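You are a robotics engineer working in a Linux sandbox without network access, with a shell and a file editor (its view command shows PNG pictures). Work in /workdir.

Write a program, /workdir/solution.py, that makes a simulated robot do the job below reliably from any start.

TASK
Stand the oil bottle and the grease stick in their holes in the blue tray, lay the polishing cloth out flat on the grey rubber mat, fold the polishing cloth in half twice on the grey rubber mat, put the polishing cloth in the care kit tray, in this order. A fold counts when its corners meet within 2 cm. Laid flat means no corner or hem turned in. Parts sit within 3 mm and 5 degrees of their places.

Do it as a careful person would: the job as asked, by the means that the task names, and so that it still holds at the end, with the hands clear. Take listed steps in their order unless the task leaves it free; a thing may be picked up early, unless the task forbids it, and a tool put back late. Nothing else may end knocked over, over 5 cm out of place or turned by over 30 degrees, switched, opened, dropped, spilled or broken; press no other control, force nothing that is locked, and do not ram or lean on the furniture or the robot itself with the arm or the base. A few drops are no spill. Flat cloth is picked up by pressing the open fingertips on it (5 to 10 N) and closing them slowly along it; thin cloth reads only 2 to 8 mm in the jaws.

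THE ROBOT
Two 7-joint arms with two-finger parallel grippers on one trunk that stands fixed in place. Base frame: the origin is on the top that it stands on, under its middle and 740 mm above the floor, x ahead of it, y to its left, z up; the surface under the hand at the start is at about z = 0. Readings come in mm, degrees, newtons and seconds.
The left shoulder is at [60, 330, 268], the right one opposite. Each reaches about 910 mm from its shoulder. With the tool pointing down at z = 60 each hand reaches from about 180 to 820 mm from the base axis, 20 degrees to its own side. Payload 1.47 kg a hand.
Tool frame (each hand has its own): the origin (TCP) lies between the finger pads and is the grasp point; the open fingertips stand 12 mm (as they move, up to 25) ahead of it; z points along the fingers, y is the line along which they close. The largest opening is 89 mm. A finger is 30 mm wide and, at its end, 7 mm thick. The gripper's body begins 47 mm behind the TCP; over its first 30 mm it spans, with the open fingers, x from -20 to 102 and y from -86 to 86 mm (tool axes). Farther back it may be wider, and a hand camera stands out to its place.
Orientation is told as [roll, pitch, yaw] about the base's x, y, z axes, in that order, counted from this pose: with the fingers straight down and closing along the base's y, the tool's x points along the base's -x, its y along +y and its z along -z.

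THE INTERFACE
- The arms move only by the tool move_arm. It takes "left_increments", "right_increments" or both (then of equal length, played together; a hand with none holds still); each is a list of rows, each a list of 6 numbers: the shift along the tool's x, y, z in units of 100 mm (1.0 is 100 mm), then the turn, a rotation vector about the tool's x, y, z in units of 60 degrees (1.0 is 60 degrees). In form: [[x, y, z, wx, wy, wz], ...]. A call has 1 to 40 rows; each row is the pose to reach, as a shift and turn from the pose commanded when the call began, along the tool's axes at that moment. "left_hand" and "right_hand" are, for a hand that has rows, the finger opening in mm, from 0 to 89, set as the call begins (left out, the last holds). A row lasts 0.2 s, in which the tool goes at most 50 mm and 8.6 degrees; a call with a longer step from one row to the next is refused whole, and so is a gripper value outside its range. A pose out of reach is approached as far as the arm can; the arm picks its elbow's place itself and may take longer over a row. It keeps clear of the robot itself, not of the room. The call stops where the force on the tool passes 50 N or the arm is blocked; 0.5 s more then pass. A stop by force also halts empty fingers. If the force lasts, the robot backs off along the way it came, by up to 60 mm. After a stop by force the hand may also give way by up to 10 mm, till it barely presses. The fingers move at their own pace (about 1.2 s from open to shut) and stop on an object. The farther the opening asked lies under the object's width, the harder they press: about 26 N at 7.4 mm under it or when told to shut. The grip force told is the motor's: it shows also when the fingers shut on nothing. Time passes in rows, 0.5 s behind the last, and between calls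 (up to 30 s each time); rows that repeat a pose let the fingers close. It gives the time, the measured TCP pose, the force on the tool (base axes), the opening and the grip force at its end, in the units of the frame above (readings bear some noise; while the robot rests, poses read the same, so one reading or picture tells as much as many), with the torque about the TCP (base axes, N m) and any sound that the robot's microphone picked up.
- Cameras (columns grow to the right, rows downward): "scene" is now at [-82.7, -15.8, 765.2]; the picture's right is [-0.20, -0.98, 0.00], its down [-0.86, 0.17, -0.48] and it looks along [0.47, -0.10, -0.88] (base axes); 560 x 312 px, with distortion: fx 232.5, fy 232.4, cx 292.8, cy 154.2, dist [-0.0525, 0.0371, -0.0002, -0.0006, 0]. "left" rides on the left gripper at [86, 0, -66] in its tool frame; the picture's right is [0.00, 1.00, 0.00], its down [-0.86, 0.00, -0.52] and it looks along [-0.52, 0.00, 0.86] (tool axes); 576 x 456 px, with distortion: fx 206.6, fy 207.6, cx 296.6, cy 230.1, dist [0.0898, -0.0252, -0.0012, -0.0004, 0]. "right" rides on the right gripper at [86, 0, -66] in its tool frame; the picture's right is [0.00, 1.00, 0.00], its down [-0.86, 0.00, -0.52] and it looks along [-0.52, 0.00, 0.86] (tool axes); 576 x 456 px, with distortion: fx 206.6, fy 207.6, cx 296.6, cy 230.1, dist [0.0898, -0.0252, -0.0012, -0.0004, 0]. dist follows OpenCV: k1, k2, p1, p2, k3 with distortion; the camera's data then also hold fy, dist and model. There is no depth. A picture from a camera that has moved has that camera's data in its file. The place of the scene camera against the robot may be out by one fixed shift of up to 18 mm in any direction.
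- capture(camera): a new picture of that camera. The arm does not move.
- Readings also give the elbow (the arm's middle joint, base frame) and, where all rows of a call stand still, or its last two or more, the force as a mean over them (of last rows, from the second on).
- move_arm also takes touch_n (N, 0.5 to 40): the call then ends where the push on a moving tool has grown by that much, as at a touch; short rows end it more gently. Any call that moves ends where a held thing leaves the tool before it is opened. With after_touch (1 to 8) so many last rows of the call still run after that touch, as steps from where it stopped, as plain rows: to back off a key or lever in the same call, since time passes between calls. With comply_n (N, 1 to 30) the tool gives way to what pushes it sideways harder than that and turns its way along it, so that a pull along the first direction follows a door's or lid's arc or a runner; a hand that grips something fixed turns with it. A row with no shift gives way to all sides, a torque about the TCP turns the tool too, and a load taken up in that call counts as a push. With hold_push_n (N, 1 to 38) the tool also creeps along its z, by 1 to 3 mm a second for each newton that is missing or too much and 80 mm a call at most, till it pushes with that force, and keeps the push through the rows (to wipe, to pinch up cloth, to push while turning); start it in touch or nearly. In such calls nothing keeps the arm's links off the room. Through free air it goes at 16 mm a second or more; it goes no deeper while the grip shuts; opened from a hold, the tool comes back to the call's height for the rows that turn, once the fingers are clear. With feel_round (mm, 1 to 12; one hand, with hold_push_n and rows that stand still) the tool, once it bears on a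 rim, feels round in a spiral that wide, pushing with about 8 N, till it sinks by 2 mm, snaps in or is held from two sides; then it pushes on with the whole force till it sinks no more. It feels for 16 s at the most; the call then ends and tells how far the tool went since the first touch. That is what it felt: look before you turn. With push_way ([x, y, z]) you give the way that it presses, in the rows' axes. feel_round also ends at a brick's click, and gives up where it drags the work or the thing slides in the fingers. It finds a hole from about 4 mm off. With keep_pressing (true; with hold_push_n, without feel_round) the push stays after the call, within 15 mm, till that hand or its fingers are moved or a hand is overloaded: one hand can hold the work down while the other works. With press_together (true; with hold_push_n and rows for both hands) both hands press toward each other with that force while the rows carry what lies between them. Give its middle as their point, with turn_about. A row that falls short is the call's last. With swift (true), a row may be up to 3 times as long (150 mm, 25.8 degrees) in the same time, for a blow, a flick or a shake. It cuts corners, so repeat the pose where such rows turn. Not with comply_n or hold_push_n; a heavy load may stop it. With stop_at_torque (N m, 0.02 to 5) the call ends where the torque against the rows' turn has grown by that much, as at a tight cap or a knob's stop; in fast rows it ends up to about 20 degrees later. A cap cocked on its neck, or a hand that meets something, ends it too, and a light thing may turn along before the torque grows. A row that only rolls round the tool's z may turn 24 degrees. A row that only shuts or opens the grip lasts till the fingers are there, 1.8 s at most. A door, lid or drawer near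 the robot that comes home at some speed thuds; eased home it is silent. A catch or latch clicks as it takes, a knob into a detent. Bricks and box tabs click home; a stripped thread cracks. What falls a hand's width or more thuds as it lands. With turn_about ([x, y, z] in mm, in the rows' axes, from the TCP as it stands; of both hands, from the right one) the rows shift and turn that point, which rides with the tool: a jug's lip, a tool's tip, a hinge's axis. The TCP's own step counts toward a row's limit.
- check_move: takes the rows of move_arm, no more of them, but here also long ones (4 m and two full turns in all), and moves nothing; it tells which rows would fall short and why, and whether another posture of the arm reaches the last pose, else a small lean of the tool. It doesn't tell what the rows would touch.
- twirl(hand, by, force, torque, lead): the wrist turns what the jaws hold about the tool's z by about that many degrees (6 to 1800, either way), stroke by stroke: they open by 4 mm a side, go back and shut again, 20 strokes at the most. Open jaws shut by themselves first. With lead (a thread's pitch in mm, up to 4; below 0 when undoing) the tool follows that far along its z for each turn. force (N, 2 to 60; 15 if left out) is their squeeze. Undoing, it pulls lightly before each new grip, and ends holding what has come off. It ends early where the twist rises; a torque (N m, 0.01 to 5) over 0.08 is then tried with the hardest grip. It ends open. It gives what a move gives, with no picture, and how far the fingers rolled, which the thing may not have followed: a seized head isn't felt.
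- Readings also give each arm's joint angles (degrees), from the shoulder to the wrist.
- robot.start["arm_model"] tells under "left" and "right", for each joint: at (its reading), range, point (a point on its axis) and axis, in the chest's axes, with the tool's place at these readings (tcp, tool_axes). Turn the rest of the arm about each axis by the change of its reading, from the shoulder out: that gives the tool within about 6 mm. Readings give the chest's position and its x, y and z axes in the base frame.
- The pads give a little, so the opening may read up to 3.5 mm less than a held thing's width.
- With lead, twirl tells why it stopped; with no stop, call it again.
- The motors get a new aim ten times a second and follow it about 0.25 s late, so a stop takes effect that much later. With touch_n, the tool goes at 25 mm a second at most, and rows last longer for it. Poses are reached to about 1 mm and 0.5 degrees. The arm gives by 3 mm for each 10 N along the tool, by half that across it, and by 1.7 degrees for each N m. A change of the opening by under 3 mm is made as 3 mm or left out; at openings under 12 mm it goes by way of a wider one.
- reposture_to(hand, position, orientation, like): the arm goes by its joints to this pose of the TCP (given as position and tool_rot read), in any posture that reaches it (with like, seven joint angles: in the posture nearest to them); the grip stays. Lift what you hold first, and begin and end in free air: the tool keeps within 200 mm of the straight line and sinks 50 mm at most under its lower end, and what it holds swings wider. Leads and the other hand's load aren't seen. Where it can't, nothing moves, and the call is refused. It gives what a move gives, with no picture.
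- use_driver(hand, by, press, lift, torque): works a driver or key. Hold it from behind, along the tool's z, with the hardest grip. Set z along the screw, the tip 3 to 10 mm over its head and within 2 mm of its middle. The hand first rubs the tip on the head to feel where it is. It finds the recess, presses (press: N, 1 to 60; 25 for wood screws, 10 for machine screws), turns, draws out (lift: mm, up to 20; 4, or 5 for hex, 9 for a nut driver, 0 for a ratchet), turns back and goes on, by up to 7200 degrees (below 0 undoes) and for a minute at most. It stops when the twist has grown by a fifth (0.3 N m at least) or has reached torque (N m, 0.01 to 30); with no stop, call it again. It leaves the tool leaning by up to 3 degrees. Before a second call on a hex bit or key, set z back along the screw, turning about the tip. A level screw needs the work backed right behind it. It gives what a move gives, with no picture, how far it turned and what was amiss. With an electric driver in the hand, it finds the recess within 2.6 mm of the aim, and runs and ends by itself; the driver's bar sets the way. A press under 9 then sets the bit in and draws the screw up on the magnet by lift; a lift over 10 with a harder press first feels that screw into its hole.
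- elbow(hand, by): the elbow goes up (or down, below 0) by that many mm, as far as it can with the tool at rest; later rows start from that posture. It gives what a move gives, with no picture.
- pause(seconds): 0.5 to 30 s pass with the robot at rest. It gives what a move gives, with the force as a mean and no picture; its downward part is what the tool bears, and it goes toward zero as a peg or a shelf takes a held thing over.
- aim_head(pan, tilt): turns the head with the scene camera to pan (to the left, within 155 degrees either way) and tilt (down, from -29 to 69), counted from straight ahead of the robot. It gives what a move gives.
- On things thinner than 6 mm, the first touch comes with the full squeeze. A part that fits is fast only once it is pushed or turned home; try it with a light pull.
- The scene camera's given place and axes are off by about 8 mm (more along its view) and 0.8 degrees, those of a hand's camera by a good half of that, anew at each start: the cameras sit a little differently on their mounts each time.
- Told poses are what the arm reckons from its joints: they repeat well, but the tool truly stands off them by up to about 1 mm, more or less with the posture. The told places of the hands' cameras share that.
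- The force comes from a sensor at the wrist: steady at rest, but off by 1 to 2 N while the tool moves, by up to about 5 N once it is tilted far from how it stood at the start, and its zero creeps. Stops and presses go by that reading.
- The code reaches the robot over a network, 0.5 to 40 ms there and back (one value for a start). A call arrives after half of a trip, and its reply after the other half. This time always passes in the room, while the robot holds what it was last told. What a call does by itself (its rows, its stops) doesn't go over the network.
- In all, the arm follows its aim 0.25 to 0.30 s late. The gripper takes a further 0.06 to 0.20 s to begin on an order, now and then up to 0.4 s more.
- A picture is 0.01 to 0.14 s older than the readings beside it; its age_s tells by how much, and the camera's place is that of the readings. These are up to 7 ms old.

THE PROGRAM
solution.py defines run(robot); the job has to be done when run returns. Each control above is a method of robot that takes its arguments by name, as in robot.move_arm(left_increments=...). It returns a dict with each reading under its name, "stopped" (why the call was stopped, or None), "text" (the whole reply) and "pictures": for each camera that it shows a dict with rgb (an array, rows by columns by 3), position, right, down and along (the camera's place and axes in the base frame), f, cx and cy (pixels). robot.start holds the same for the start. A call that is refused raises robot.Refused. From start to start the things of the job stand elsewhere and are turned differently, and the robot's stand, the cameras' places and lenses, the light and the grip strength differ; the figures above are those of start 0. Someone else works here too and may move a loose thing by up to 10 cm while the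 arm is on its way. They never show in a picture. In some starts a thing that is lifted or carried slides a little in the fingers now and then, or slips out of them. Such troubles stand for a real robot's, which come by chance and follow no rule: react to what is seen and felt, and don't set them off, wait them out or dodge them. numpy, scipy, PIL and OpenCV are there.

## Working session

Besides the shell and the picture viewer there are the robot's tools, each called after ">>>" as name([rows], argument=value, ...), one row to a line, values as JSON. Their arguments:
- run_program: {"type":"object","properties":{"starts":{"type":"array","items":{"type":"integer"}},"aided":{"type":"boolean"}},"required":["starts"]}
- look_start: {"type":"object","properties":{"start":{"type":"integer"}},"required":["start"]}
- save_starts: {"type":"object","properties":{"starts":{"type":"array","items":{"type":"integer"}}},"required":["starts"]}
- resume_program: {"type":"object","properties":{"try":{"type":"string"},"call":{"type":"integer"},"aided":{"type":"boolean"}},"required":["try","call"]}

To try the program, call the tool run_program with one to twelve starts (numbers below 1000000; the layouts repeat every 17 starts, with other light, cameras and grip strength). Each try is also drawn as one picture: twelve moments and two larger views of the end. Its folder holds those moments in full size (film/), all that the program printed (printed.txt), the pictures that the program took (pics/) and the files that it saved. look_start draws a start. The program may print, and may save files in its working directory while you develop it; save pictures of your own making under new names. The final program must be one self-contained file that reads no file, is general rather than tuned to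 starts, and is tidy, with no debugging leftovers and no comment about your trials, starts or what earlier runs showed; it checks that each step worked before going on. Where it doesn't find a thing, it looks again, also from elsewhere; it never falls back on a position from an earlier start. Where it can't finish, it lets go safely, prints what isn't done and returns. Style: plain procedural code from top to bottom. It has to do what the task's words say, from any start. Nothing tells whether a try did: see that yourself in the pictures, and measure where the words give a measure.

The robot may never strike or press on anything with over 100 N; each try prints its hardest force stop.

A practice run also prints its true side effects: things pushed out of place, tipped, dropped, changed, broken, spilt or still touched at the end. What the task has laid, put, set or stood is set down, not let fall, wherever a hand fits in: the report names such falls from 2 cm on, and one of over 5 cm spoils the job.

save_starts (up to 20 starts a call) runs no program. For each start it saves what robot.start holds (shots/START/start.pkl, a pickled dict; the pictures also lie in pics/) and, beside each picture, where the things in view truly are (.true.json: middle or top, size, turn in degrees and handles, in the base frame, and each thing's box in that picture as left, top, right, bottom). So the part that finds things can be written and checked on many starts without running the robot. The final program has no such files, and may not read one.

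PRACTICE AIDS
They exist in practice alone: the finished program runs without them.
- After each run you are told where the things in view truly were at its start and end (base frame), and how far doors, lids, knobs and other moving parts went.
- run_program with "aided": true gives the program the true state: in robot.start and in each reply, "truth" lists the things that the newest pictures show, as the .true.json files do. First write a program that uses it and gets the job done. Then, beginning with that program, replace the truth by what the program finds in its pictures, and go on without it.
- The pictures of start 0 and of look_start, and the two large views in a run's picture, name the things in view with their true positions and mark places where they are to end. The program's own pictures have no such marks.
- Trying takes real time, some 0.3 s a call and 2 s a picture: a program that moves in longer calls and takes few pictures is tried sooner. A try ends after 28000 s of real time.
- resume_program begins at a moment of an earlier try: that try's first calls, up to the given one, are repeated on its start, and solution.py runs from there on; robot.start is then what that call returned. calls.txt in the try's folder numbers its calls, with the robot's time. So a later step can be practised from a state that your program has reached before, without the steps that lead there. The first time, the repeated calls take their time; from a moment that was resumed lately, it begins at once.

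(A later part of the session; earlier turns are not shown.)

```bash
cd /workdir; cat src/p4_fold.py
```

```text
# ---------------------------------------------------------------- lifting the cloth by a fold line
# The fingers pinch up a ridge at each end of the line. Both halves then hang from it and are trailed down together.

def ridge_pose(grip, gap, z):
    """Fingers astride a fold line, with the outer edges of their tips at its end. A pitch lifts the inner edges."""
    end, inward, pitch, flip = grip
    tilt = leaning(inward, pitch)
    R = tilt @ tool(bearing(inward) + flip)
    return at(end, z + 30 * max(-way(pitch)[1], 0)) + 15 * tilt @ at(inward, 0) - tips_ahead(gap) * R[:, 2], R


def stations_of(middle, turned, lay, end, body, roll):
    """The places and turns of a held fold line's middle, from the pinch to the end of the lay."""
    places = way_along(lay, end, body)
    if roll:
        places[-1][2] = MAT_Z + 4 + 25 * way(roll)[1]
    top = at(middle, places[0][2])
    turns = [leaning(body, share * roll) @ turn(share * turned * UP) for share in (0.33, 0.67, 1)]
    return ([(at(middle, MAT_Z), np.eye(3)), (top, np.eye(3))]
            + [(top + share * (places[0] - top), T) for share, T in zip((0.33, 0.67), turns)]
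            + [(place, turns[-1]) for place in places])


def course_of(pose, stations):
    return [(place + T @ (pose[0] - stations[0][0]), T @ pose[1]) for place, T in stations]


def course_cost(hand, course):
    """How far poses are out of reach, or too near the last joint's ends or what the hand must not touch."""
    tips = [p + TIP * R[:, 2] for p, R in course]
    yaws = [bearing(-R[:, 0]) for _, R in course]
    return 3 * max(overreach(hand, *pose, 20) for pose in course) + max(nearness(hand, tip) for tip in tips) + yaw_cost(hand, tips, yaws)


def arms_crowding(poses):
    """By how much one hand's wrist comes too near the other arm, seen from above."""
    wrists = {hand: (p - 247 * R[:, 2])[:2] for hand, (p, R) in poses.items()}
    arms = {hand: np.linspace(G["shoulder"][hand][:2], wrists[hand], 12) for hand in HANDS}
    return max(190 - min(length(arms[hand] - wrists[OTHER[hand]]).min() for hand in HANDS), 0)


def pitches_for(inward, loose):
    """The pitches that suit a fold line's end: on one layer, at loose hems, or on the crease of a fold."""
    return (0, -14, 14) if loose is None else (20,) if inward @ loose < 0 else (8,)


def ridge_grips(ends, loose, stations=None):
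    """The cost, grips and courses of the best way to pinch a fold line's ends and take it through these stations.

    Where the cloth is folded already, loose points from its crease to its hems.
    """
    grips, courses, total = {}, {}, 0
    for hand, end in ends.items():
        options, inward = [], unit(ends[OTHER[hand]] - end)
        for pitch, flip in itertools.product(pitches_for(inward, loose), FLIPS[1 if loose is None else 2]):
            pose = ridge_pose((end, inward, pitch, flip), 0, MAT_Z)
            course = course_of(pose, stations) if stations else [pose]
            options.append((course_cost(hand, course) + abs(pitch) + flip / 10, (end, inward, pitch, flip), course))
        cost, grips[hand], courses[hand] = min(options, key=lambda option: option[0])
        total += cost
    return total + max(arms_crowding(dict(zip(courses, poses))) for poses in zip(*courses.values())), grips, courses


def sequel_cost(layers, middle, body):
    """How badly it suits the next step that a fold lies at middle, with its hems toward body."""
    if layers == 2:
        return abs(wrap(bearing(body) - bearing(-way_into_bay()))) / 3
    lines = [{hand: middle + a * SIDE[hand] * CLOTH / 4 * body for hand in HANDS} for a in (-1, 1)]
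    return min(ridge_grips(ends, body)[0] + (hem_between(*ends.values())[1] / 12) ** 2 for ends in lines)


def plan_fold(lines, layers):
    """The best grips on one of these fold lines, and the stations of a lay that leaves the cloth well on the mat."""
    loose = None if layers == 1 else G["body"]
    choices = [dict(zip(HANDS, ends)) for line in lines for ends in (line, line[::-1])]
    choices = sorted(choices, key=lambda ends: ridge_grips(ends, loose)[0])[:2]
    places = []
    for facing, side, shift in itertools.product(range(-90, 91, 15), (1, -1), grid((0, 0), 90, 30).reshape(-1, 2)):
        body, across = side * way(facing), way(facing + 90)
        middle = G["mat"][0] + shift @ [body, across]
        margin = -beyond_mat([middle + a * body + b * across * CLOTH / 2 / layers
                              for a in (-CLOTH / 4 - SETTLE * (layers - 1), CLOTH / 4) for b in (-1, 1)]).max()
        if margin > 0:
            places.append((1.5 * max(20 - margin, 0) + length(shift) / 20 + sequel_cost(layers, middle, body), facing, middle, body))
    plans = []
    for (cost, facing, middle, body), ends in itertools.product(sorted(places, key=lambda place: place[0])[:150], choices):
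        centre, facing_now, _ = hem_between(*ends.values())
        for roll, lay in itertools.product(ROLLS[layers], FOLD_LAYS):
            stations = stations_of(centre, wrap(facing - facing_now), lay, middle - (CLOTH / 4 - 25) * body, body, roll)
            awkward, grips, courses = ridge_grips(ends, loose, stations)
            hem = stations[4][0][:2] + np.outer((-1, 0, 1), way(facing + 90)) * CLOTH / 2 / layers
            awkward += 3 * max(30 - beyond_tray(hem).min(), 0) + abs(wrap(facing - facing_now)) / 10
            awkward += 2 * hem_fouling(stations[4][0], facing, CLOTH / layers)
            plans.append((cost + awkward - roll - lay[0][0] / 3, courses, grips, stations, middle, body))
    plans.sort(key=lambda plan: plan[0])
    return next((plan for plan in plans[:60] if in_reach(plan[1])), plans[0])[2:]


def hover_over(grips, gap):
    """Bring the hands over their grips from outside, so that they cannot meet on the way."""
    travel({hand: ridge_pose((grip[0] - 40 * grip[1], *grip[1:]), gap, 110) for hand, grip in grips.items()}, grip=gap, exact=False)
    move({hand: [ridge_pose(grip, gap, 42)] for hand, grip in grips.items()}, rest=1)


def hem_ahead(hand, grip, gap):
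    """How far inward from a grip the cloth begins, on the worse of the two fingers' sides."""
    end, inward = grip[:2]
    steps = np.arange(-30, 30, 0.25)
    asides = np.outer((-1, 1), (gap / 2 - 7, gap / 2 + 14))[..., None, None] * way(bearing(inward) + 90)
    yellow = colour(capture(hand), "yellow", at(end + steps[:, None] * inward + asides, MAT_Z + LAYER)) > 0.5
    if yellow[..., 0].any() or not yellow.any(-1).all():
        raise RuntimeError("the cloth is no longer where it was")
    return steps[yellow.argmax(-1)].mean(1).max()


def slid(grip, by, pitch=None):
    end, inward, own_pitch, flip = grip
    return end + by * inward, inward, own_pitch if pitch is None else pitch, flip


def press_down(grips, gap, above=10):
    move({hand: [ridge_pose(grip, gap, above + rise) for rise in (12, 0)] for hand, grip in grips.items()}, step=15, rest=2)
    press_on(grips)


def shift_pressed(grips, goals, gaps, shares):
    """While the fingers press on the cloth, take them from one set of grips and one gap to another."""
    paths = {}
    for hand, grip in grips.items():
        by, pitch = (goals[hand][0] - grip[0]) @ grip[1], goals[hand][2] - grip[2]
        paths[hand] = [ridge_pose(slid(grip, share * by, grip[2] + share * pitch), gaps[0] + share * (gaps[1] - gaps[0]), 0)
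                       for share in (0, *shares)]
    work_pressed(paths, gaps[1] if gaps[1] != gaps[0] else None)
    return goals


def close_ridge(grips):
    for gaps in itertools.pairwise(RIDGE_GAPS):
        shift_pressed(grips, grips, gaps, (0.5, 1))


def bare_lower_hem(grips, hand, gap):
    """Draw the upper hem back with flat fingertips, and rock them over onto the hem below.

    Fingers that close on the upper layer alone only drag it over the lower one.
    """
    pitch = grips[hand][2]
    grips = {**grips, hand: slid(grips[hand], hem_ahead(hand, grips[hand], gap) - 13, 0)}
    press_down(grips, gap)
    grips = shift_pressed(grips, {**grips, hand: slid(grips[hand], 14)}, (gap, gap), (0.25, 0.5, 0.75, 1, 1))
    more = hem_ahead(hand, grips[hand], gap) + 2
    if more > 14:
        raise RuntimeError("the hems do not lie together")
    grips = shift_pressed(grips, {**grips, hand: slid(grips[hand], more)}, (gap, gap), (0.5, 1))
    return shift_pressed(grips, {**grips, hand: slid(grips[hand], 0, pitch)}, (gap, gap), (0.3, 0.6, 1, 1, 1))


def lay_down(grips, stations):
    """Take the pinched fold line, a little slack, through a lay's stations. Let it go and draw the fingers out."""
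    courses = {hand: course_of((pose_of(hand)[0] + at(grip[1], 0), ridge_pose(grip, 0, 0)[1]), stations) for hand, grip in grips.items()}
    take_up(grips)
    move({hand: course[1:5] for hand, course in courses.items()}, step=30, rest=2)
    move({hand: course[5:] for hand, course in courses.items()}, step=25, rest=1)
    release(grips, 36)
    away = {hand: shifted(hand, -50 * pose_of(hand)[1][:, 2]) for hand in grips}
    move({hand: [pose, (at(pose[0], CLEAR), tool(yaw_now(hand)))] for hand, pose in away.items()}, exact=False)


def lying_as(outline, size):
    """The cloth's corners. It has to lie as a rectangle of this size."""
    corners = corners_of(outline)
    if corners is None or np.abs(np.sort(sides_of(corners)) - np.repeat(size, 2) - 4).max() > 18:
        G["folds"] = None
        raise RuntimeError("the cloth does not lie as it should")
    return corners


def edge_middle(corners, outline, direction):
    """The middle of the cloth's side that faces a direction, and the way inward from it."""
    middles = (corners + np.roll(corners, -1, 0)) / 2
    middle = middles[np.argmax(middles @ direction)]
    inward = unit(corners.mean(0) - middle)
    depth, aside = local(outline, middle, bearing(inward)).T
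    return middle + np.median(depth[(np.abs(aside) < 35) & (depth < 50)]) * inward, inward


def fold(layers):
    """Fold the cloth in half, from one layer or from two."""
    _, outline = find_cloth()
    corners = lying_as(outline, (CLOTH / layers, CLOTH))
    directions = unit(np.diff(corners[:3], axis=0)) if layers == 1 else [G["body"]]
    lines = [[edge_middle(corners, outline, a * direction)[0] for a in (1, -1)] for direction in directions]
    grips, stations, middle, body = plan_fold(lines, layers)
    hover_over(grips, RIDGE_GAPS[0])
    if layers == 1:
        grips = {hand: slid(grip, hem_ahead(hand, grip, RIDGE_GAPS[0]) + 7) for hand, grip in grips.items()}
        press_down(grips, RIDGE_GAPS[0])
    else:
        loose = max(HANDS, key=lambda hand: grips[hand][0] @ G["body"])
        grips = bare_lower_hem({**grips, OTHER[loose]: slid(grips[OTHER[loose]], 9)}, loose, RIDGE_GAPS[0])
    G["folds"] = None
    close_ridge(grips)
    lay_down(grips, stations)
    if layers == 2:
        G["loose"] = 90 * np.sign(wrap(bearing(stations[-1][1] @ at(G["body"], 0)) - bearing(body)))
    G["cloth"], G["body"], G["folds"] = middle, body, layers


# ---------------------------------------------------------------- checking that the corners meet

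def loose_corner(outline):
    """The corner of the twice folded cloth where all its hems meet, and the ways outward across them."""
    box = box_of(outline)
    body = max(unit(np.roll(box, -1, 0) - box), key=lambda side: side @ G["body"])
    axes = np.array([body, way(bearing(body) + G["loose"])])
    return box[np.argmax(box @ axes.sum(0))], axes


def hem_depth(picture, corner, out, along, z):
    """How far inside the cloth's edge the innermost hem lies at a corner. A hem shows as a faint dark line."""
    depth, slope = np.meshgrid(np.arange(-8, 40, 0.5), np.linspace(-0.25, 0.25, 11))
    run = np.arange(18, 56, 2)
    lines = corner - (depth[..., None] + slope[..., None] * run)[..., None] * out - run[:, None] * along
    inside, edge = (colour(picture, "redness", at(lines - by * out, z)) for by in (1.5, -1))
    contrast, midway = np.percentile((inside - edge) / (inside + 10), 30, axis=-1), depth + slope * run.mean()
    plain = (contrast > 0.035) & (midway > -3)
    if not plain.any():
        return 0
    return (depth + 8 * slope).flat[np.argmax(contrast * (plain & (midway > midway[plain].max() - 3)))]


def top_layer_lag(corner, axes):
    """Look closely at the loose corner: where it is, and how far the top layer stops short of it either way."""
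    spot = corner - 20 * axes.sum(0)
    picture, z = look_down(nearer_hand(spot), spot, 115), ground_height(spot) + 4 * LAYER
    outline = cloth_outline(picture, corner, 120, z)
    if outline is None or length(outline - corner).min() > 35:
        raise RuntimeError("the cloth is no longer where it was")
    corner = (outline[length(outline - corner) < 50] @ axes.T).max(0) @ axes
    return corner, np.maximum([hem_depth(picture, corner, *ways, z) for ways in (axes, axes[::-1])], 0)


def bottom_layer_lag(picture, outline):
    """How far the hidden bottom layer may stop short of the loose corner: by as much as the folded cloth is too large."""
    middle = outline.mean(0)
    return sides_of(box_of(cloth_outline(picture, middle, 200, ground_height(middle) + 4 * LAYER))).max() - (CLOTH / 2 - 3)


def require_meeting(lag, most):
    """Have the cloth folded anew if its corners may be too far apart, and there is time."""
    if lag > most and G["reading"]["t"] < PATIENCE - 600:
        G["folds"] = None
        raise RuntimeError("the cloth's corners may be %.0f mm apart" % lag)
    if lag > 20:
        print("Not done: the cloth's corners are about %.0f mm apart" % lag)


def even_out():
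    """Stroke the top layer of the twice folded cloth out to the other corners, and see that they meet."""
    picture, outline = find_cloth()
    require_meeting(bottom_layer_lag(picture, outline), 19)
    corner, axes = loose_corner(outline)
    corner, lag = top_layer_lag(corner, axes)
    shift = np.clip(lag + (2, -2), 0, (22, 16)) @ axes
    if length(shift) > 6:
        spot = corner - (np.minimum(lag, 20) + 45) @ axes
        stroke({min(HANDS, key=lambda hand: landing(hand, spot, shift)[0]): (spot, shift)})
        corner, lag = top_layer_lag(corner, axes)
    require_meeting(length(lag), 16)


def last_fold(outline):
    """The middle of the twice folded cloth's last fold, and the way inward from it."""
    return edge_middle(lying_as(outline, (CLOTH / 2, CLOTH / 2)), outline, -G["body"])


def draw_by_fold(edge, inward, goal, heading, stances):
    """Pinch the folded cloth at its last fold, and draw it low over the table until that fold lies at goal."""
    end = goal - stances[-1][0] * heading
    steps = [step for step in DRAW if step[0] <= max((end - edge) @ heading, 0)]
    tips = [at(edge + 20 * inward, 40), *way_along(steps, end, -heading)]
    turns = np.r_[0, np.full(len(steps), wrap(bearing(-heading) - bearing(inward)))]
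    grips = {"left": (edge, inward, best_yaw("left", tips, bearing(inward) + 90 + turns))}
    hover_for_pinch(grips, stances)
    close_on(grips, {"left": capture("left")}, 16, 4 * LAYER, stances)
    G["body"] = unit(inward - heading)
    move({"left": poses_along("left", tips, yaw_now("left") + turns)}, step=20, rest=1)
    release(["left"], 45)
    move({"left": [shifted("left", 70 * UP)]})
    G["cloth"], G["body"] = goal - CLOTH / 4 * heading, -heading


def settle():
    """Draw the folded cloth a little way over the mat, which holds its bottom layer back until the fold is tight."""
    edge, inward = last_fold(find_cloth()[1])
    draw_by_fold(edge, inward, edge - SETTLE * inward, -inward, PINCH_LOOSE)


# ---------------------------------------------------------------- putting the cloth in the tray

def bay_middle():
    return G["tray"][0] + BAY_OFFSET * way(G["tray"][1])


def way_into_bay():
    """The direction from the mat into the bay, square to one of its low walls."""
    return max((way(G["tray"][1] + angle) for angle in (90, 180, 270)), key=lambda entry: entry @ (bay_middle() - G["mat"][0]))


def in_bay(outline):
    return np.abs(local(outline, bay_middle(), G["tray"][1])).max() < BAY / 2 + 6


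def stow_cloth():
    for _ in range(3):
        find_tray()
        picture, outline = find_cloth()
        if in_bay(outline) and 0.2 < area(outline) / CLOTH ** 2 < 0.33:
            require_meeting(bottom_layer_lag(picture, outline), 13.5)
            return require_meeting(length(top_layer_lag(*loose_corner(outline))[1]), 15)
        draw_by_fold(*last_fold(outline), bay_middle() + 104 * way_into_bay(), way_into_bay(), PINCH_TIGHT)
    raise RuntimeError("the cloth did not come to lie in the tray")
```

```bash
cd /workdir; cat src/p3_cloth.py
```

```text
# ---------------------------------------------------------------- pinching and carrying cloth

def fingertips(hand):
    p, R = pose_of(hand)
    return p + TIP * R[:, 2]


def yaw_now(hand):
    return yaw_and_lean(hand, *pose_of(hand))[0]


def tips_ahead(gap):
    return np.interp(gap, (0, 25, 40, 55, 70, 89), (24.6, 25.3, 24.4, 22.1, 18.8, 12.3))


def load_of(hand):
    """The force in N and the torque in N mm on a hand, in its tool's axes."""
    return np.array([reading(hand, "contact_force"), np.multiply(reading(hand, "torque"), 1000)]) @ pose_of(hand)[1]


def evening_roll(hand):
    """The roll that makes the two fingertips of a pressing hand bear alike. One that bears little slides over cloth."""
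    force, torque = load_of(hand) - G["unloaded"][hand]
    gap = reading(hand, "finger_gap")
    moment = torque[0] + tips_ahead(gap) * force[1]
    return moment * (0.0012 + 0.8 / (gap / 2 + 3.5) ** 2) if gap > 5 else 0


def work_pressed(paths, gap=None, most=0.3):
    """Go on pressing, and take each hand from the first of its poses through the others."""
    rolls = {hand: turn((np.clip(evening_roll(hand), -most, most), 0, 0)) for hand in paths}
    play({hand: [(p, R @ rolls[hand]) for p, R in poses[1:]] for hand, poses in paths.items()}, gap,
         {hand: poses[0] for hand, poses in paths.items()}, hold_push_n=PUSH)


def press_on(hands):
    """From just above the cloth, press on it with both fingertips of each hand."""
    G["unloaded"] = {hand: load_of(hand) for hand in hands}
    for _ in range(3):
        stay(hands, 6, hold_push_n=PUSH)
        if min(G["unloaded"][hand][0, 2] - load_of(hand)[0, 2] for hand in hands) > PUSH / 2:
            break
    else:
        raise RuntimeError("the fingertips met nothing to press on")
    for _ in range(3):
        if max(abs(evening_roll(hand)) for hand in hands) < 0.25:
            break
        work_pressed({hand: [pose_of(hand)] * 3 for hand in hands}, most=0.8)


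def jaws_pose(hand, grip, depth, gap, z, stack=0):
    """Fingers astride an edge, with their tips at height z and the inner one a depth inside it, whatever the gap.

    The outer finger is held lower by the stack under the inner one.
    """
    edge, inward, yaw = grip
    tilt = leaning(inward, np.degrees(np.arctan2(stack, max(gap, 12) + 7)))
    pitched = (tool(yaw) @ turn((0, pitch, 0)) for pitch in sorted(range(-32, 33, 4), key=abs))
    R = tilt @ min(pitched, key=lambda R: overreach(hand, at(edge + depth / 2 * inward, MAT_Z + TIP), R, 10))
    return at(edge + (depth - max(gap, 3) / 2) * inward, z) - tips_ahead(gap) * R[:, 2], R


def press_and_slide(grips, stances, above, stacks):
    """Come down on the cloth, and work the fingers through stances: each the inner one's depth, and the gap."""
    move({hand: [jaws_pose(hand, grip, *stances[0], ground_height(grip[0] + stances[0][0] * grip[1]) + above + rise, stacks[hand])
                 for rise in (45, 16, 0)] for hand, grip in grips.items()}, step=25, rest=2)
    press_on(grips)
    for before, after in itertools.pairwise(np.array(stances, float)):
        work_pressed({hand: [jaws_pose(hand, grip, *stance, 0, stacks[hand]) for stance in (before, (before + after) / 2, after)]
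                      for hand, grip in grips.items()}, after[1])


def take_up(hands):
    """Lift what has been pinched a little. The arms spring back from pressing, and longer moves are true again."""
    G["holding"].update(dict.fromkeys(hands, 1.0))
    lifted = {hand: [shifted(hand, 14 * UP)] for hand in hands}
    try:
        move(lifted, rest=1)
    except RuntimeError:
        check_hold()
        move(lifted, step=5, rest=1)


def hover_for_pinch(grips, stances=PINCH):
    travel({hand: jaws_pose(hand, grip, *stances[0], 90) for hand, grip in grips.items()}, grip=stances[0][1], rest=1, exact=False)


def on_one_level(picture, grip, depth, gap):
    """A grip on an edge that is still there, moved inward until its outer finger has no step to climb."""
    edge, inward, yaw = grip
    inside, outside = (colour(picture, "yellow", at(edge + np.outer(run, inward), MAT_Z)) for run in ((25, 35, 45), (-15, -22, -30)))
    if inside.max() < 0.5 or outside.min() > 0.5 and beyond_mat(edge) < -10:
        raise RuntimeError("the cloth is no longer where it was")
    for shift in range(0, 60, 3):
        finger = edge + (shift + depth - gap - 4) * inward + np.outer((-8, 8), way(bearing(inward) + 90))
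        table = sum(colour(picture, name, at(finger - 8 * inward, 0)) for name in ("green", "yellow")) > 0.5
        if np.where(table | (beyond_mat(finger) < 0), ground_height(finger), -1).max() >= ground_height(edge + (shift + depth) * inward):
            return edge + shift * inward, inward, yaw
    raise RuntimeError("there is no room for a finger beside the cloth")


def close_on(grips, picture_of, above, stack=LAYER, stances=PINCH):
    """Pinch the cloth at each hand's (edge, inward, yaw), if the pictures show its edge there."""
    level = {hand: on_one_level(picture_of[hand], grip, *stances[0]) for hand, grip in grips.items()}
    # A grip that has moved far inward has both of its fingers on the cloth.
    press_and_slide(level, stances, above, {hand: stack * (length(level[hand][0] - grips[hand][0]) < 13) for hand in grips})
    G["inward"].update({hand: bearing(inward) - yaw for hand, (_, inward, yaw) in grips.items()})
    take_up(grips)


def pinch_corners(grips):
    """Take a corner with each hand, after a close look at it."""
    hover_for_pinch(grips)
    pictures = {hand: capture(hand) for hand in grips}
    for hand, (corner, inward, yaw) in grips.items():
        seen = tip_near(pictures[hand], corner, inward, 25)
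        grips[hand] = (corner if seen is None else seen, inward, yaw)
    close_on(grips, pictures, 8)


def smooth(grips, stances=SMOOTH):
    """Press the outer finger on the cloth just inside its edge, and draw it outward."""
    travel({hand: jaws_pose(hand, grip, *stances[0], 58) for hand, grip in grips.items()}, grip=stances[0][1], rest=1, exact=False)
    press_and_slide(grips, stances, 10, dict.fromkeys(grips, 0))
    move({hand: [shifted(hand, 60 * UP)] for hand in grips})


def landing(hand, spot, shift):
    """The cost and the poses of bringing shut fingertips down on a spot, aslant in the direction of a shift."""
    tip = at(spot, ground_height(spot))
    yaw = best_yaw(hand, [tip], [bearing(shift) + 90])
    p, R = tip_pose(hand, tip, yaw)
    poses = [(p + at(-back * unit(shift), height + 15 * length(R[:2, 2])), R) for back, height in LANDING]
    return strain(hand, tip) + yaw_cost(hand, [tip], [yaw]), poses


def stroke(strokes):
    """Press each hand's shut fingertips on its spot of the cloth, and draw them along its shift."""
    ways = {hand: landing(hand, *strokes[hand])[1] for hand in strokes}
    travel({hand: poses[0] for hand, poses in ways.items()}, grip=0, rest=1, exact=False)
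    move({hand: poses[1:] for hand, poses in ways.items()}, step=15, rest=1)
    press_on(strokes)
    shares = np.r_[np.linspace(0, 1, 2 + int(max(length(shift) for _, shift in strokes.values()) / 4)), 1]
    work_pressed({hand: [shifted(hand, at(share * shift, 0)) for share in shares] for hand, (_, shift) in strokes.items()})
    move({hand: [shifted(hand, 60 * UP)] for hand in strokes})


def grip_now(hand):
    """The edge that a hand holds, as it will lie when it is flat again."""
    inward = way(yaw_now(hand) + G["inward"][hand])
    return fingertips(hand)[:2] - (PINCH[-1][0] - 1.5) * inward, inward, yaw_now(hand)


def set_free(hands):
    """Let the held corners spring open, and smooth them down."""
    grips = {hand: grip_now(hand) for hand in hands}
    release(hands, 45)
    smooth(grips)


def poses_along(hand, tips, yaws):
    """Poses for the fingertips' way on from where they are; the wrist stops short of its travel's ends."""
    turns = [wrist_turn(hand, p, yaw) for p, yaw in zip([fingertips(hand), *tips], [yaw_now(hand), *yaws])]
    turns = np.clip(np.unwrap(turns, period=360)[1:], 10, 350)
    return [tip_pose(hand, tip, azimuth(hand, tip) + SIDE[hand] * turned) for tip, turned in zip(tips, turns)]


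def way_along(profile, origin, body):
    return [at(origin + s * body, MAT_Z + z) for s, z in profile]


def hem_between(left, right):
    """A line between the hands: its middle, the bearing that it faces and its width."""
    return (left + right) / 2, wrap(bearing(left - right) - 90), length((left - right)[:2])


def hem_ends(hand, middles, facings, width):
    return [middle + at(SIDE[hand] * width / 2 * way(facing + 90), 0) for middle, facing in zip(middles, facings)]


def hem_cost(middles, facing, width):
    """How awkward it is to carry a hem through these places; the arms must not come to cross."""
    ends = {hand: hem_ends(hand, middles, [facing] * len(middles), width) for hand in HANDS}
    cost = (facing / 15) ** 2 + 3 * max(abs(facing) - 60, 0)
    for hand in HANDS:
        strains = [strain(hand, tip) for tip in ends[hand]]
        cost += max(strains) + strains[-1] + 2 * max(10 - beyond_tray(ends[hand]).min(), 0)
    return cost


def carry_hem(middles, facing=None, width=None, step=30, **options):
    """Carry what both hands hold through these places. It turns and widens on the way to the first."""
    start, facing_now, width_now = hem_between(*map(fingertips, HANDS))
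    turned = 0 if facing is None else wrap(facing - facing_now)
    shares = np.linspace(0, 1, int(abs(turned) / 15) + 2)[1:]
    middles = [start + share * (middles[0] - start) for share in shares] + list(middles[1:])
    turns = turned * np.r_[shares, np.ones(len(middles) - len(shares))]
    ends = {hand: hem_ends(hand, middles, facing_now + turns, width or width_now) for hand in HANDS}
    return move({hand: poses_along(hand, ends[hand], yaw_now(hand) + turns) for hand in HANDS}, step=step, **options)


def plan_hem(ends, middles, facing):
    """The cost and the grips of taking a hem by its corners and carrying it through these places.

    The cloth's body lies to the left of the way from the first end to the second.
    """
    body = way(bearing(ends[1] - ends[0]) + 90)
    corners = dict(zip(HANDS, sorted(ends, key=lambda end: -end[1])))
    middle, facing_now, width = hem_between(*corners.values())
    width -= CLOTH - FLAT_WIDTH
    cost = hem_cost([at(middle + 30 * body, MAT_Z)], facing_now, width) + abs(facing - facing_now) / 10
    grips = {}
    for hand, corner in corners.items():
        outward = SIDE[hand] * way(facing_now + 90)
        inward, yaw = unit(body - outward), bearing(-outward - body)
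        tips = [at(corner + 30 * inward, MAT_Z), *hem_ends(hand, middles, [facing] * len(middles), width)]
        yaws = yaw + np.r_[0, np.full(len(middles), facing - facing_now)]
        # The cameras go on the outside where they can.
        costs = [yaw_cost(hand, tips, yaws), yaw_cost(hand, tips, yaws + 180) + 20]
        grips[hand] = (corner, inward, yaw + 180 * np.argmin(costs))
        pitch = np.degrees(length(jaws_pose(hand, grips[hand], *PINCH[0], MAT_Z)[1][:2, 2]))
        cost += min(costs) + strain(hand, tips[0]) + 4 * pitch
    return cost + hem_cost(middles, facing, width), grips


def side_of(ends):
    """Whether the cloth's body lies ahead of this hem (1) or behind it (-1)."""
    return 1 if ends[0][1] > ends[1][1] else -1


def lift_hem(body, slack):
    """Peel the cloth off the table, rising toward its body so as not to drag it."""
    middle, _, width = hem_between(*map(fingertips, HANDS))
    carry_hem(way_along([(20, 45), (50, 130), (110, 320)], middle[:2], body), width=max(width - slack, min(width, APART)), step=40)


def stretch():
    """Draw the hands apart, in front of the robot, until the cloth between them is taut. Gives their distance."""
    middle = at(np.mean([G["shoulder"][hand] for hand in HANDS], 0)[:2] + (340, 0), 340)
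    carry_hem([middle], 0, rest=2)
    if not carry_hem([middle], 0, 470, step=5, touch_n=3):
        raise RuntimeError("the cloth did not come taut")
    move({hand: [pose_of(hand)] for hand in HANDS}, rest=1)
    return hem_between(*map(fingertips, HANDS))[2] - 8


def square_hands(side, width):
    """Turn each hand to suit a corner of the hem that they hold, with the cloth's body on this side of it."""
    carry_hem([hem_between(*map(fingertips, HANDS))[0]], width=width - 30)
    move({hand: poses_along(hand, [fingertips(hand)], [bearing((side, -SIDE[hand])) - G["inward"][hand]]) for hand in HANDS})


# ---------------------------------------------------------------- laying the cloth out flat

def off_table(points):
    spots = at(points, 0)
    table = colour(G["survey"], "green", spots) + colour(G["survey"], "yellow", spots) > 0.5
    return np.where(table | (beyond_mat(points) < 0), 0, 60) + np.maximum(70 - beyond_tray(points), 0)


def pinch_edge(picture, outline):
    """Take the cloth by its edge, best a hand's width along a hem from a flat corner."""
    inward, unlikely = inward_of(outline, 20), np.full(len(outline), 40.0)
    for tip, sign, run in itertools.product(tips_of(picture, outline), (1, -1), range(80, 130)):
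        k = (tip["index"] + sign * run) % len(outline)
        unlikely[k] = min(unlikely[k], tip["fault"] + 3 * max(run - length(outline[k] - tip["place"]), 0) + abs(run - 105) / 5)
    unlikely += np.abs(bends(outline)) / 5 + G["dice"].uniform(0, 6, len(outline))

    def grip(hand, k, slant):
        closing = way(bearing(inward[k]) + slant)
        return outline[k], closing, best_yaw(hand, [at(outline[k], 0)], [bearing(closing) + 90])

    def cost(choice):
        hand, k, _ = choice
        tip = at(outline[k] + 30 * inward[k], MAT_Z)
        return (unlikely[k] + 1.5 * strain(hand, tip) + yaw_cost(hand, [tip], [grip(*choice)[2]])
                + off_table(outline[[k]] - 15 * inward[k])[0] / 2 - 4 * SIDE[hand])
    hand, k, slant = min(itertools.product(HANDS, range(0, len(outline), 10), (-28, 28)), key=cost)
    grips = {hand: grip(hand, k, slant)}
    hover_for_pinch(grips)
    close_on(grips, {hand: capture(hand)}, 20)


def pinch_top(outline):
    """Take only the top layer of folded cloth, off its middle."""
    box = box_of(outline)
    spots = [box.mean(0) + share @ (box[1:3] - box[:2]) for share in itertools.product((-0.22, 0.22), (-0.1, 0.1))]
    hand, spot = min(itertools.product(HANDS, spots), key=lambda choice: strain(choice[0], at(choice[1], MAT_Z)) + G["dice"].uniform(0, 3))
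    along = bearing(box[1] - box[0])
    grips = {hand: (spot - 15 * way(along), way(along), 0, best_yaw(hand, [at(spot, 0)], [along]) - along)}
    travel({hand: ridge_pose(grips[hand], RIDGE_GAPS[0], 70)}, grip=RIDGE_GAPS[0])
    press_down(grips, RIDGE_GAPS[0], 20)
    close_ridge(grips)
    take_up(grips)


def drag_out(hand):
    """Let the cloth hang from one hand and trail it out, so that a corner comes to lie at its far end."""
    def cost(choice):
        end, body = choice[0], way(SIDE[hand] * choice[1])
        tails = end + np.outer((0, 250, 350, 450), body)
        return (sum(strain(hand, tip) for tip in way_along(DRAG[::3], end, body)) + off_table(tails).sum()
                + sum(strain(OTHER[hand], at(tail, MAT_Z)) for tail in tails[1:])
                + abs(choice[1] + 90) / 5 + length(tails[2] - G["mat"][0]) / 20)
    end, angle = min(itertools.product(grid(G["mat"][0], 240, 40).reshape(-1, 2), range(-135, -44, 15)), key=cost)
    body = way(SIDE[hand] * angle)
    tips = [at(fingertips(hand), 300)] + way_along(DRAG, end, body)
    move({hand: [tip_pose(hand, tips[0], yaw_now(hand))]
          + [tip_pose(hand, tip, azimuth(hand, tip) + SIDE[hand] * 150) for tip in tips[1:]]}, step=35)
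    return end + 300 * body


def pinch_tip(hand, near, score):
    """Look at the cloth about a place and take the tip that scores best. The other hand lets go if it is in the way."""
    picture, outline = look_at_cloth(hand, near, 240)
    tips = [] if outline is None else tips_of(picture, outline)
    if not tips:
        raise RuntimeError("no corner of the cloth was seen")
    free = [tip for tip in tips if length(tip["place"] + 30 * tip["inward"] - fingertips(OTHER[hand])[:2]) > APART - 25]
    if not free:
        release([OTHER[hand]], 50)
    best = max(free or tips, key=lambda tip: score(tip["place"]) - min(tip["fault"], 30))
    corner, inward = best["place"], best["inward"]
    pinch_corners({hand: (corner, inward, best_yaw(hand, [at(corner + 30 * inward, 0)], [bearing(inward) + 90]))})
    return inward


def trail_out(width):
    """Lay what hangs between the hands toward the robot, with its lowest tip on the mat."""
    def cost(choice):
        end, facing = choice
        lowest = end + np.outer((200, 310), way(facing))
        return (hem_cost(way_along(TRAIL[::3], end, way(facing)), facing, width)
                + off_table(lowest).sum() + np.clip(beyond_mat(lowest) + 40, 0, 60).sum() / 3
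                + sum(strain(hand, at(lowest[1], MAT_Z)) for hand in HANDS))
    end, facing = min(itertools.product(grid(G["mat"][0], 240, 40).reshape(-1, 2), range(-60, 61, 20)), key=cost)
    carry_hem(way_along(TRAIL, end, way(facing)), facing, width)
    return end, way(facing)


def hem_fouling(middle, facing, width):
    """By how much the hem of hanging cloth comes too near the foot of an arm."""
    hem = middle[:2] + np.outer(np.linspace(-0.5, 0.5, 15), width * way(facing + 90))
    return max(110 - min(length(hem - G["shoulder"][hand][:2]).min() for hand in HANDS), 0)


def plan_lay(side, width):
    """The cost, way and facing of the best lay on the mat, with the body ahead of the hem (1) or behind it (-1)."""
    middle, angle = G["mat"]
    plans = []
    for facing, shift, beyond, lay in itertools.product(wrap(angle + np.arange(0, 360, 90)), (-30, 0, 30), (0, 30), LAYS):
        end = middle + shift * way(angle) - side * (width / 2 - 8 + beyond) * way(facing)
        middles = way_along(lay, end, side * way(facing))
        cost = hem_cost(middles[::3], facing, width) + 2 * hem_fouling(middles[0], facing, CLOTH)
        plans.append((cost + abs(shift) / 2.5 + beyond - lay[0][0] / 4, middles, facing))
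    return min(plans, key=lambda plan: plan[0])


def lay_flat(side, width):
    _, middles, facing = plan_lay(side, width)
    carry_hem(middles[:1], facing, width, rest=3)
    carry_hem(middles[1:], facing, width)
    G["cloth"], G["last hem"] = G["mat"][0], middles[-1][:2]
    set_free(HANDS)


def shake_out(picture, outline):
    """From any heap, get to two neighbouring corners: what hangs lowest is a corner."""
    folded = 0.8 * area(box_of(outline)) < area(outline) < 0.62 * CLOTH ** 2
    if folded and (beyond_mat(outline).max() < 30 or in_bay(outline)):
        pinch_top(outline)
    else:
        pinch_edge(picture, outline)
    G["cloth"] = None
    for _ in range(6):
        if len(G["holding"]) == 1:
            older, = G["holding"]
            tail, held = drag_out(older), fingertips(older)[:2]
            pinch_tip(OTHER[older], tail, lambda tip: length(tip - held))
            if older in G["holding"]:
                lift_hem(np.zeros(2), 30)
                width = stretch()
            continue
        end, body = trail_out(width)
        held = fingertips(OTHER[older])[:2]
        release([older], 50)
        inward = pinch_tip(older, end + 170 * body, lambda tip: (tip - end) @ body - max(270 - length(tip - held), 0))
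        older = OTHER[older]
        if older in G["holding"]:
            ahead = way(hem_between(*map(fingertips, HANDS))[1])
            side = np.sign(inward @ ahead)
            lift_hem(side * ahead, 30)
            width = stretch()
            if 240 < width < 320:
                square_hands(side, width)
                return lay_flat(side, stretch())
    raise RuntimeError("no two neighbouring corners were found")


def plan_relay(picture, outline):
    """The grips and the side of the best hem that looks whole and flat, or None.

    A hem that is turned in looks much the same, and stays so in the fingers: the one held last has to wait its turn.
    """
    plans = []
    for a, b in itertools.permutations(tips_of(picture, outline), 2):
        ends = np.array([a["place"], b["place"]])
        edge = np.roll(outline, -a["index"], 0)[:(b["index"] - a["index"]) % len(outline)]
        crooked = np.abs(local(edge, ends[0], bearing(ends[1] - ends[0]))[:, 1]).max()
        short = abs(length(ends[1] - ends[0]) - CLOTH)
        if short < 35 and crooked < 25 and max(a["fault"], b["fault"]) < 25 and abs(ends[1, 1] - ends[0, 1]) > 110:
            side = side_of(ends)
            _, middles, facing = plan_lay(side, FLAT_WIDTH)
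            cost, grips = plan_hem(ends, middles[::3], facing)
            cost += 250 * (G["last hem"] is not None and length(ends.mean(0) - G["last hem"]) < 90)
            plans.append((cost / 4 + short + crooked + a["fault"] + b["fault"] + G["dice"].uniform(0, 8), grips, side))
    if plans:
        travel({})
    for _, grips, side in sorted(plans, key=lambda plan: plan[0]):
        if in_reach({hand: [jaws_pose(hand, grip, *PINCH[0], z) for z in (CLEAR, MAT_Z)] for hand, grip in grips.items()}):
            return grips, side
    return None


def lay_again(grips, side):
    pinch_corners(grips)
    lift_hem(side * way(hem_between(*map(fingertips, HANDS))[1]), 5)
    lay_flat(side, stretch())


def smooth_corner(corner, inward):
    """Look closely at a corner from the side, and stroke it out if it is bent. True if it then lies flat."""
    def cost(choice):
        return strain(choice[0], spot) + yaw_cost(choice[0], [spot], [choice[1]])
    spot = at(corner + 30 * inward, MAT_Z)
    hand, yaw = choice = min(itertools.product(HANDS, bearing(inward) + np.array([-90, 90])), key=cost)
    if cost(choice) > 50:
        return corner_seen(look_down(hand, corner + 60 * inward, 240), corner, inward)[1] < 15
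    for stances in (SMOOTH, SMOOTH_LONG, SMOOTH, None):
        travel({hand: tip_pose(hand, at(corner + 15 * inward - 20 * way(yaw), 80), yaw)}, grip=89, exact=False)
        corner, fault = corner_seen(capture(hand), corner, inward)
        if fault < 6 or stances is None:
            return fault < 10
        smooth({hand: (corner, inward, yaw)}, stances)


def slack_lines(outline):
    """The lines across nearly flat cloth that are too short, worst first: each its slack, and the strokes that draw them out."""
    box = box_of(outline)
    if area(outline) < 0.84 * CLOTH ** 2 or np.abs(sides_of(box) - CLOTH).max() > 35:
        return []
    lines = []
    for k, share in itertools.product((0, 1), (0.13, 0.31, 0.5, 0.69, 0.87)):
        origin, along, size = box[k] + share * (box[k - 1] - box[k]), unit(box[k + 1] - box[k]), sides_of(box)[k]
        run, aside = local(outline, origin, bearing(along)).T
        dents = [depth[(np.abs(aside) < 10) & (depth < 60)] for depth in (run, size - run)]
        if min(map(len, dents)):
            dents = np.array([np.median(dent) for dent in dents])
            short = CLOTH + 3 - size + dents.sum()
            pulls = short * (dents + 2) / (dents + 2).sum() + 3
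            ends = [(origin + (dents[0] + 14) * along, -pulls[0] * along), (origin + (size - dents[1] - 14) * along, pulls[1] * along)]
            if short > 6:
                # Near a corner the fingers may come down on the wrinkle itself.
                lines.append((short * (1 if 0.2 < share < 0.8 else 0.7), ends))
    return sorted(lines, key=lambda line: -line[0])


def share_out(ends):
    """Which hand makes which of two strokes, or None if they cannot be made."""
    plans = []
    for strokes in (dict(zip(HANDS, ends)), dict(zip(HANDS, ends[::-1]))):
        costs, ways = zip(*(landing(hand, *strokes[hand]) for hand in HANDS))
        crossing = sum(SIDE[hand] * -azimuth(hand, strokes[hand][0]) for hand in HANDS) / 20
        plans.append((max(costs) + crossing + arms_crowding({hand: poses[-1] for hand, poses in zip(HANDS, ways)}), strokes, ways))
    cost, strokes, ways = min(plans, key=lambda plan: plan[0])
    return strokes if cost < 48 and in_reach({hand: poses[::4] for hand, poses in zip(HANDS, ways)}) else None


def pull_out():
    """Draw the slack out of the cloth for as long as that helps. Gives the last picture and outline."""
    before = np.inf
    while True:
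        picture, outline = find_cloth()
        lines = slack_lines(outline)
        slack = sum(short for short, _ in lines)
        strokes = slack < before - 4 and next(filter(None, (share_out(ends) for _, ends in lines)), None)
        if not strokes:
            return picture, outline
        worked(1, stroke, strokes)
        before = slack


def lies_spread(corners):
    return corners is not None and np.abs(sides_of(corners) - CLOTH - 3).max() < 12 and beyond_mat(corners).max() < 16


def flatten():
    relays = 0
    while True:
        picture, outline = pull_out()
        corners = corners_of(outline)
        if lies_spread(corners):
            if all(smooth_corner(corner, unit(corners.mean(0) - corner)) for corner in corners):
                G["folds"] = 0
                return
            picture, outline = find_cloth()
        if G["reading"]["t"] > PATIENCE:
            raise TimeoutError("the cloth would not lie flat")
        plan = relays < 3 and area(outline) > 0.6 * CLOTH ** 2 and plan_relay(picture, outline)
        relays = relays + 1 if plan else 0
        if plan:
            lay_again(*plan)
        else:
            shake_out(picture, outline)
```

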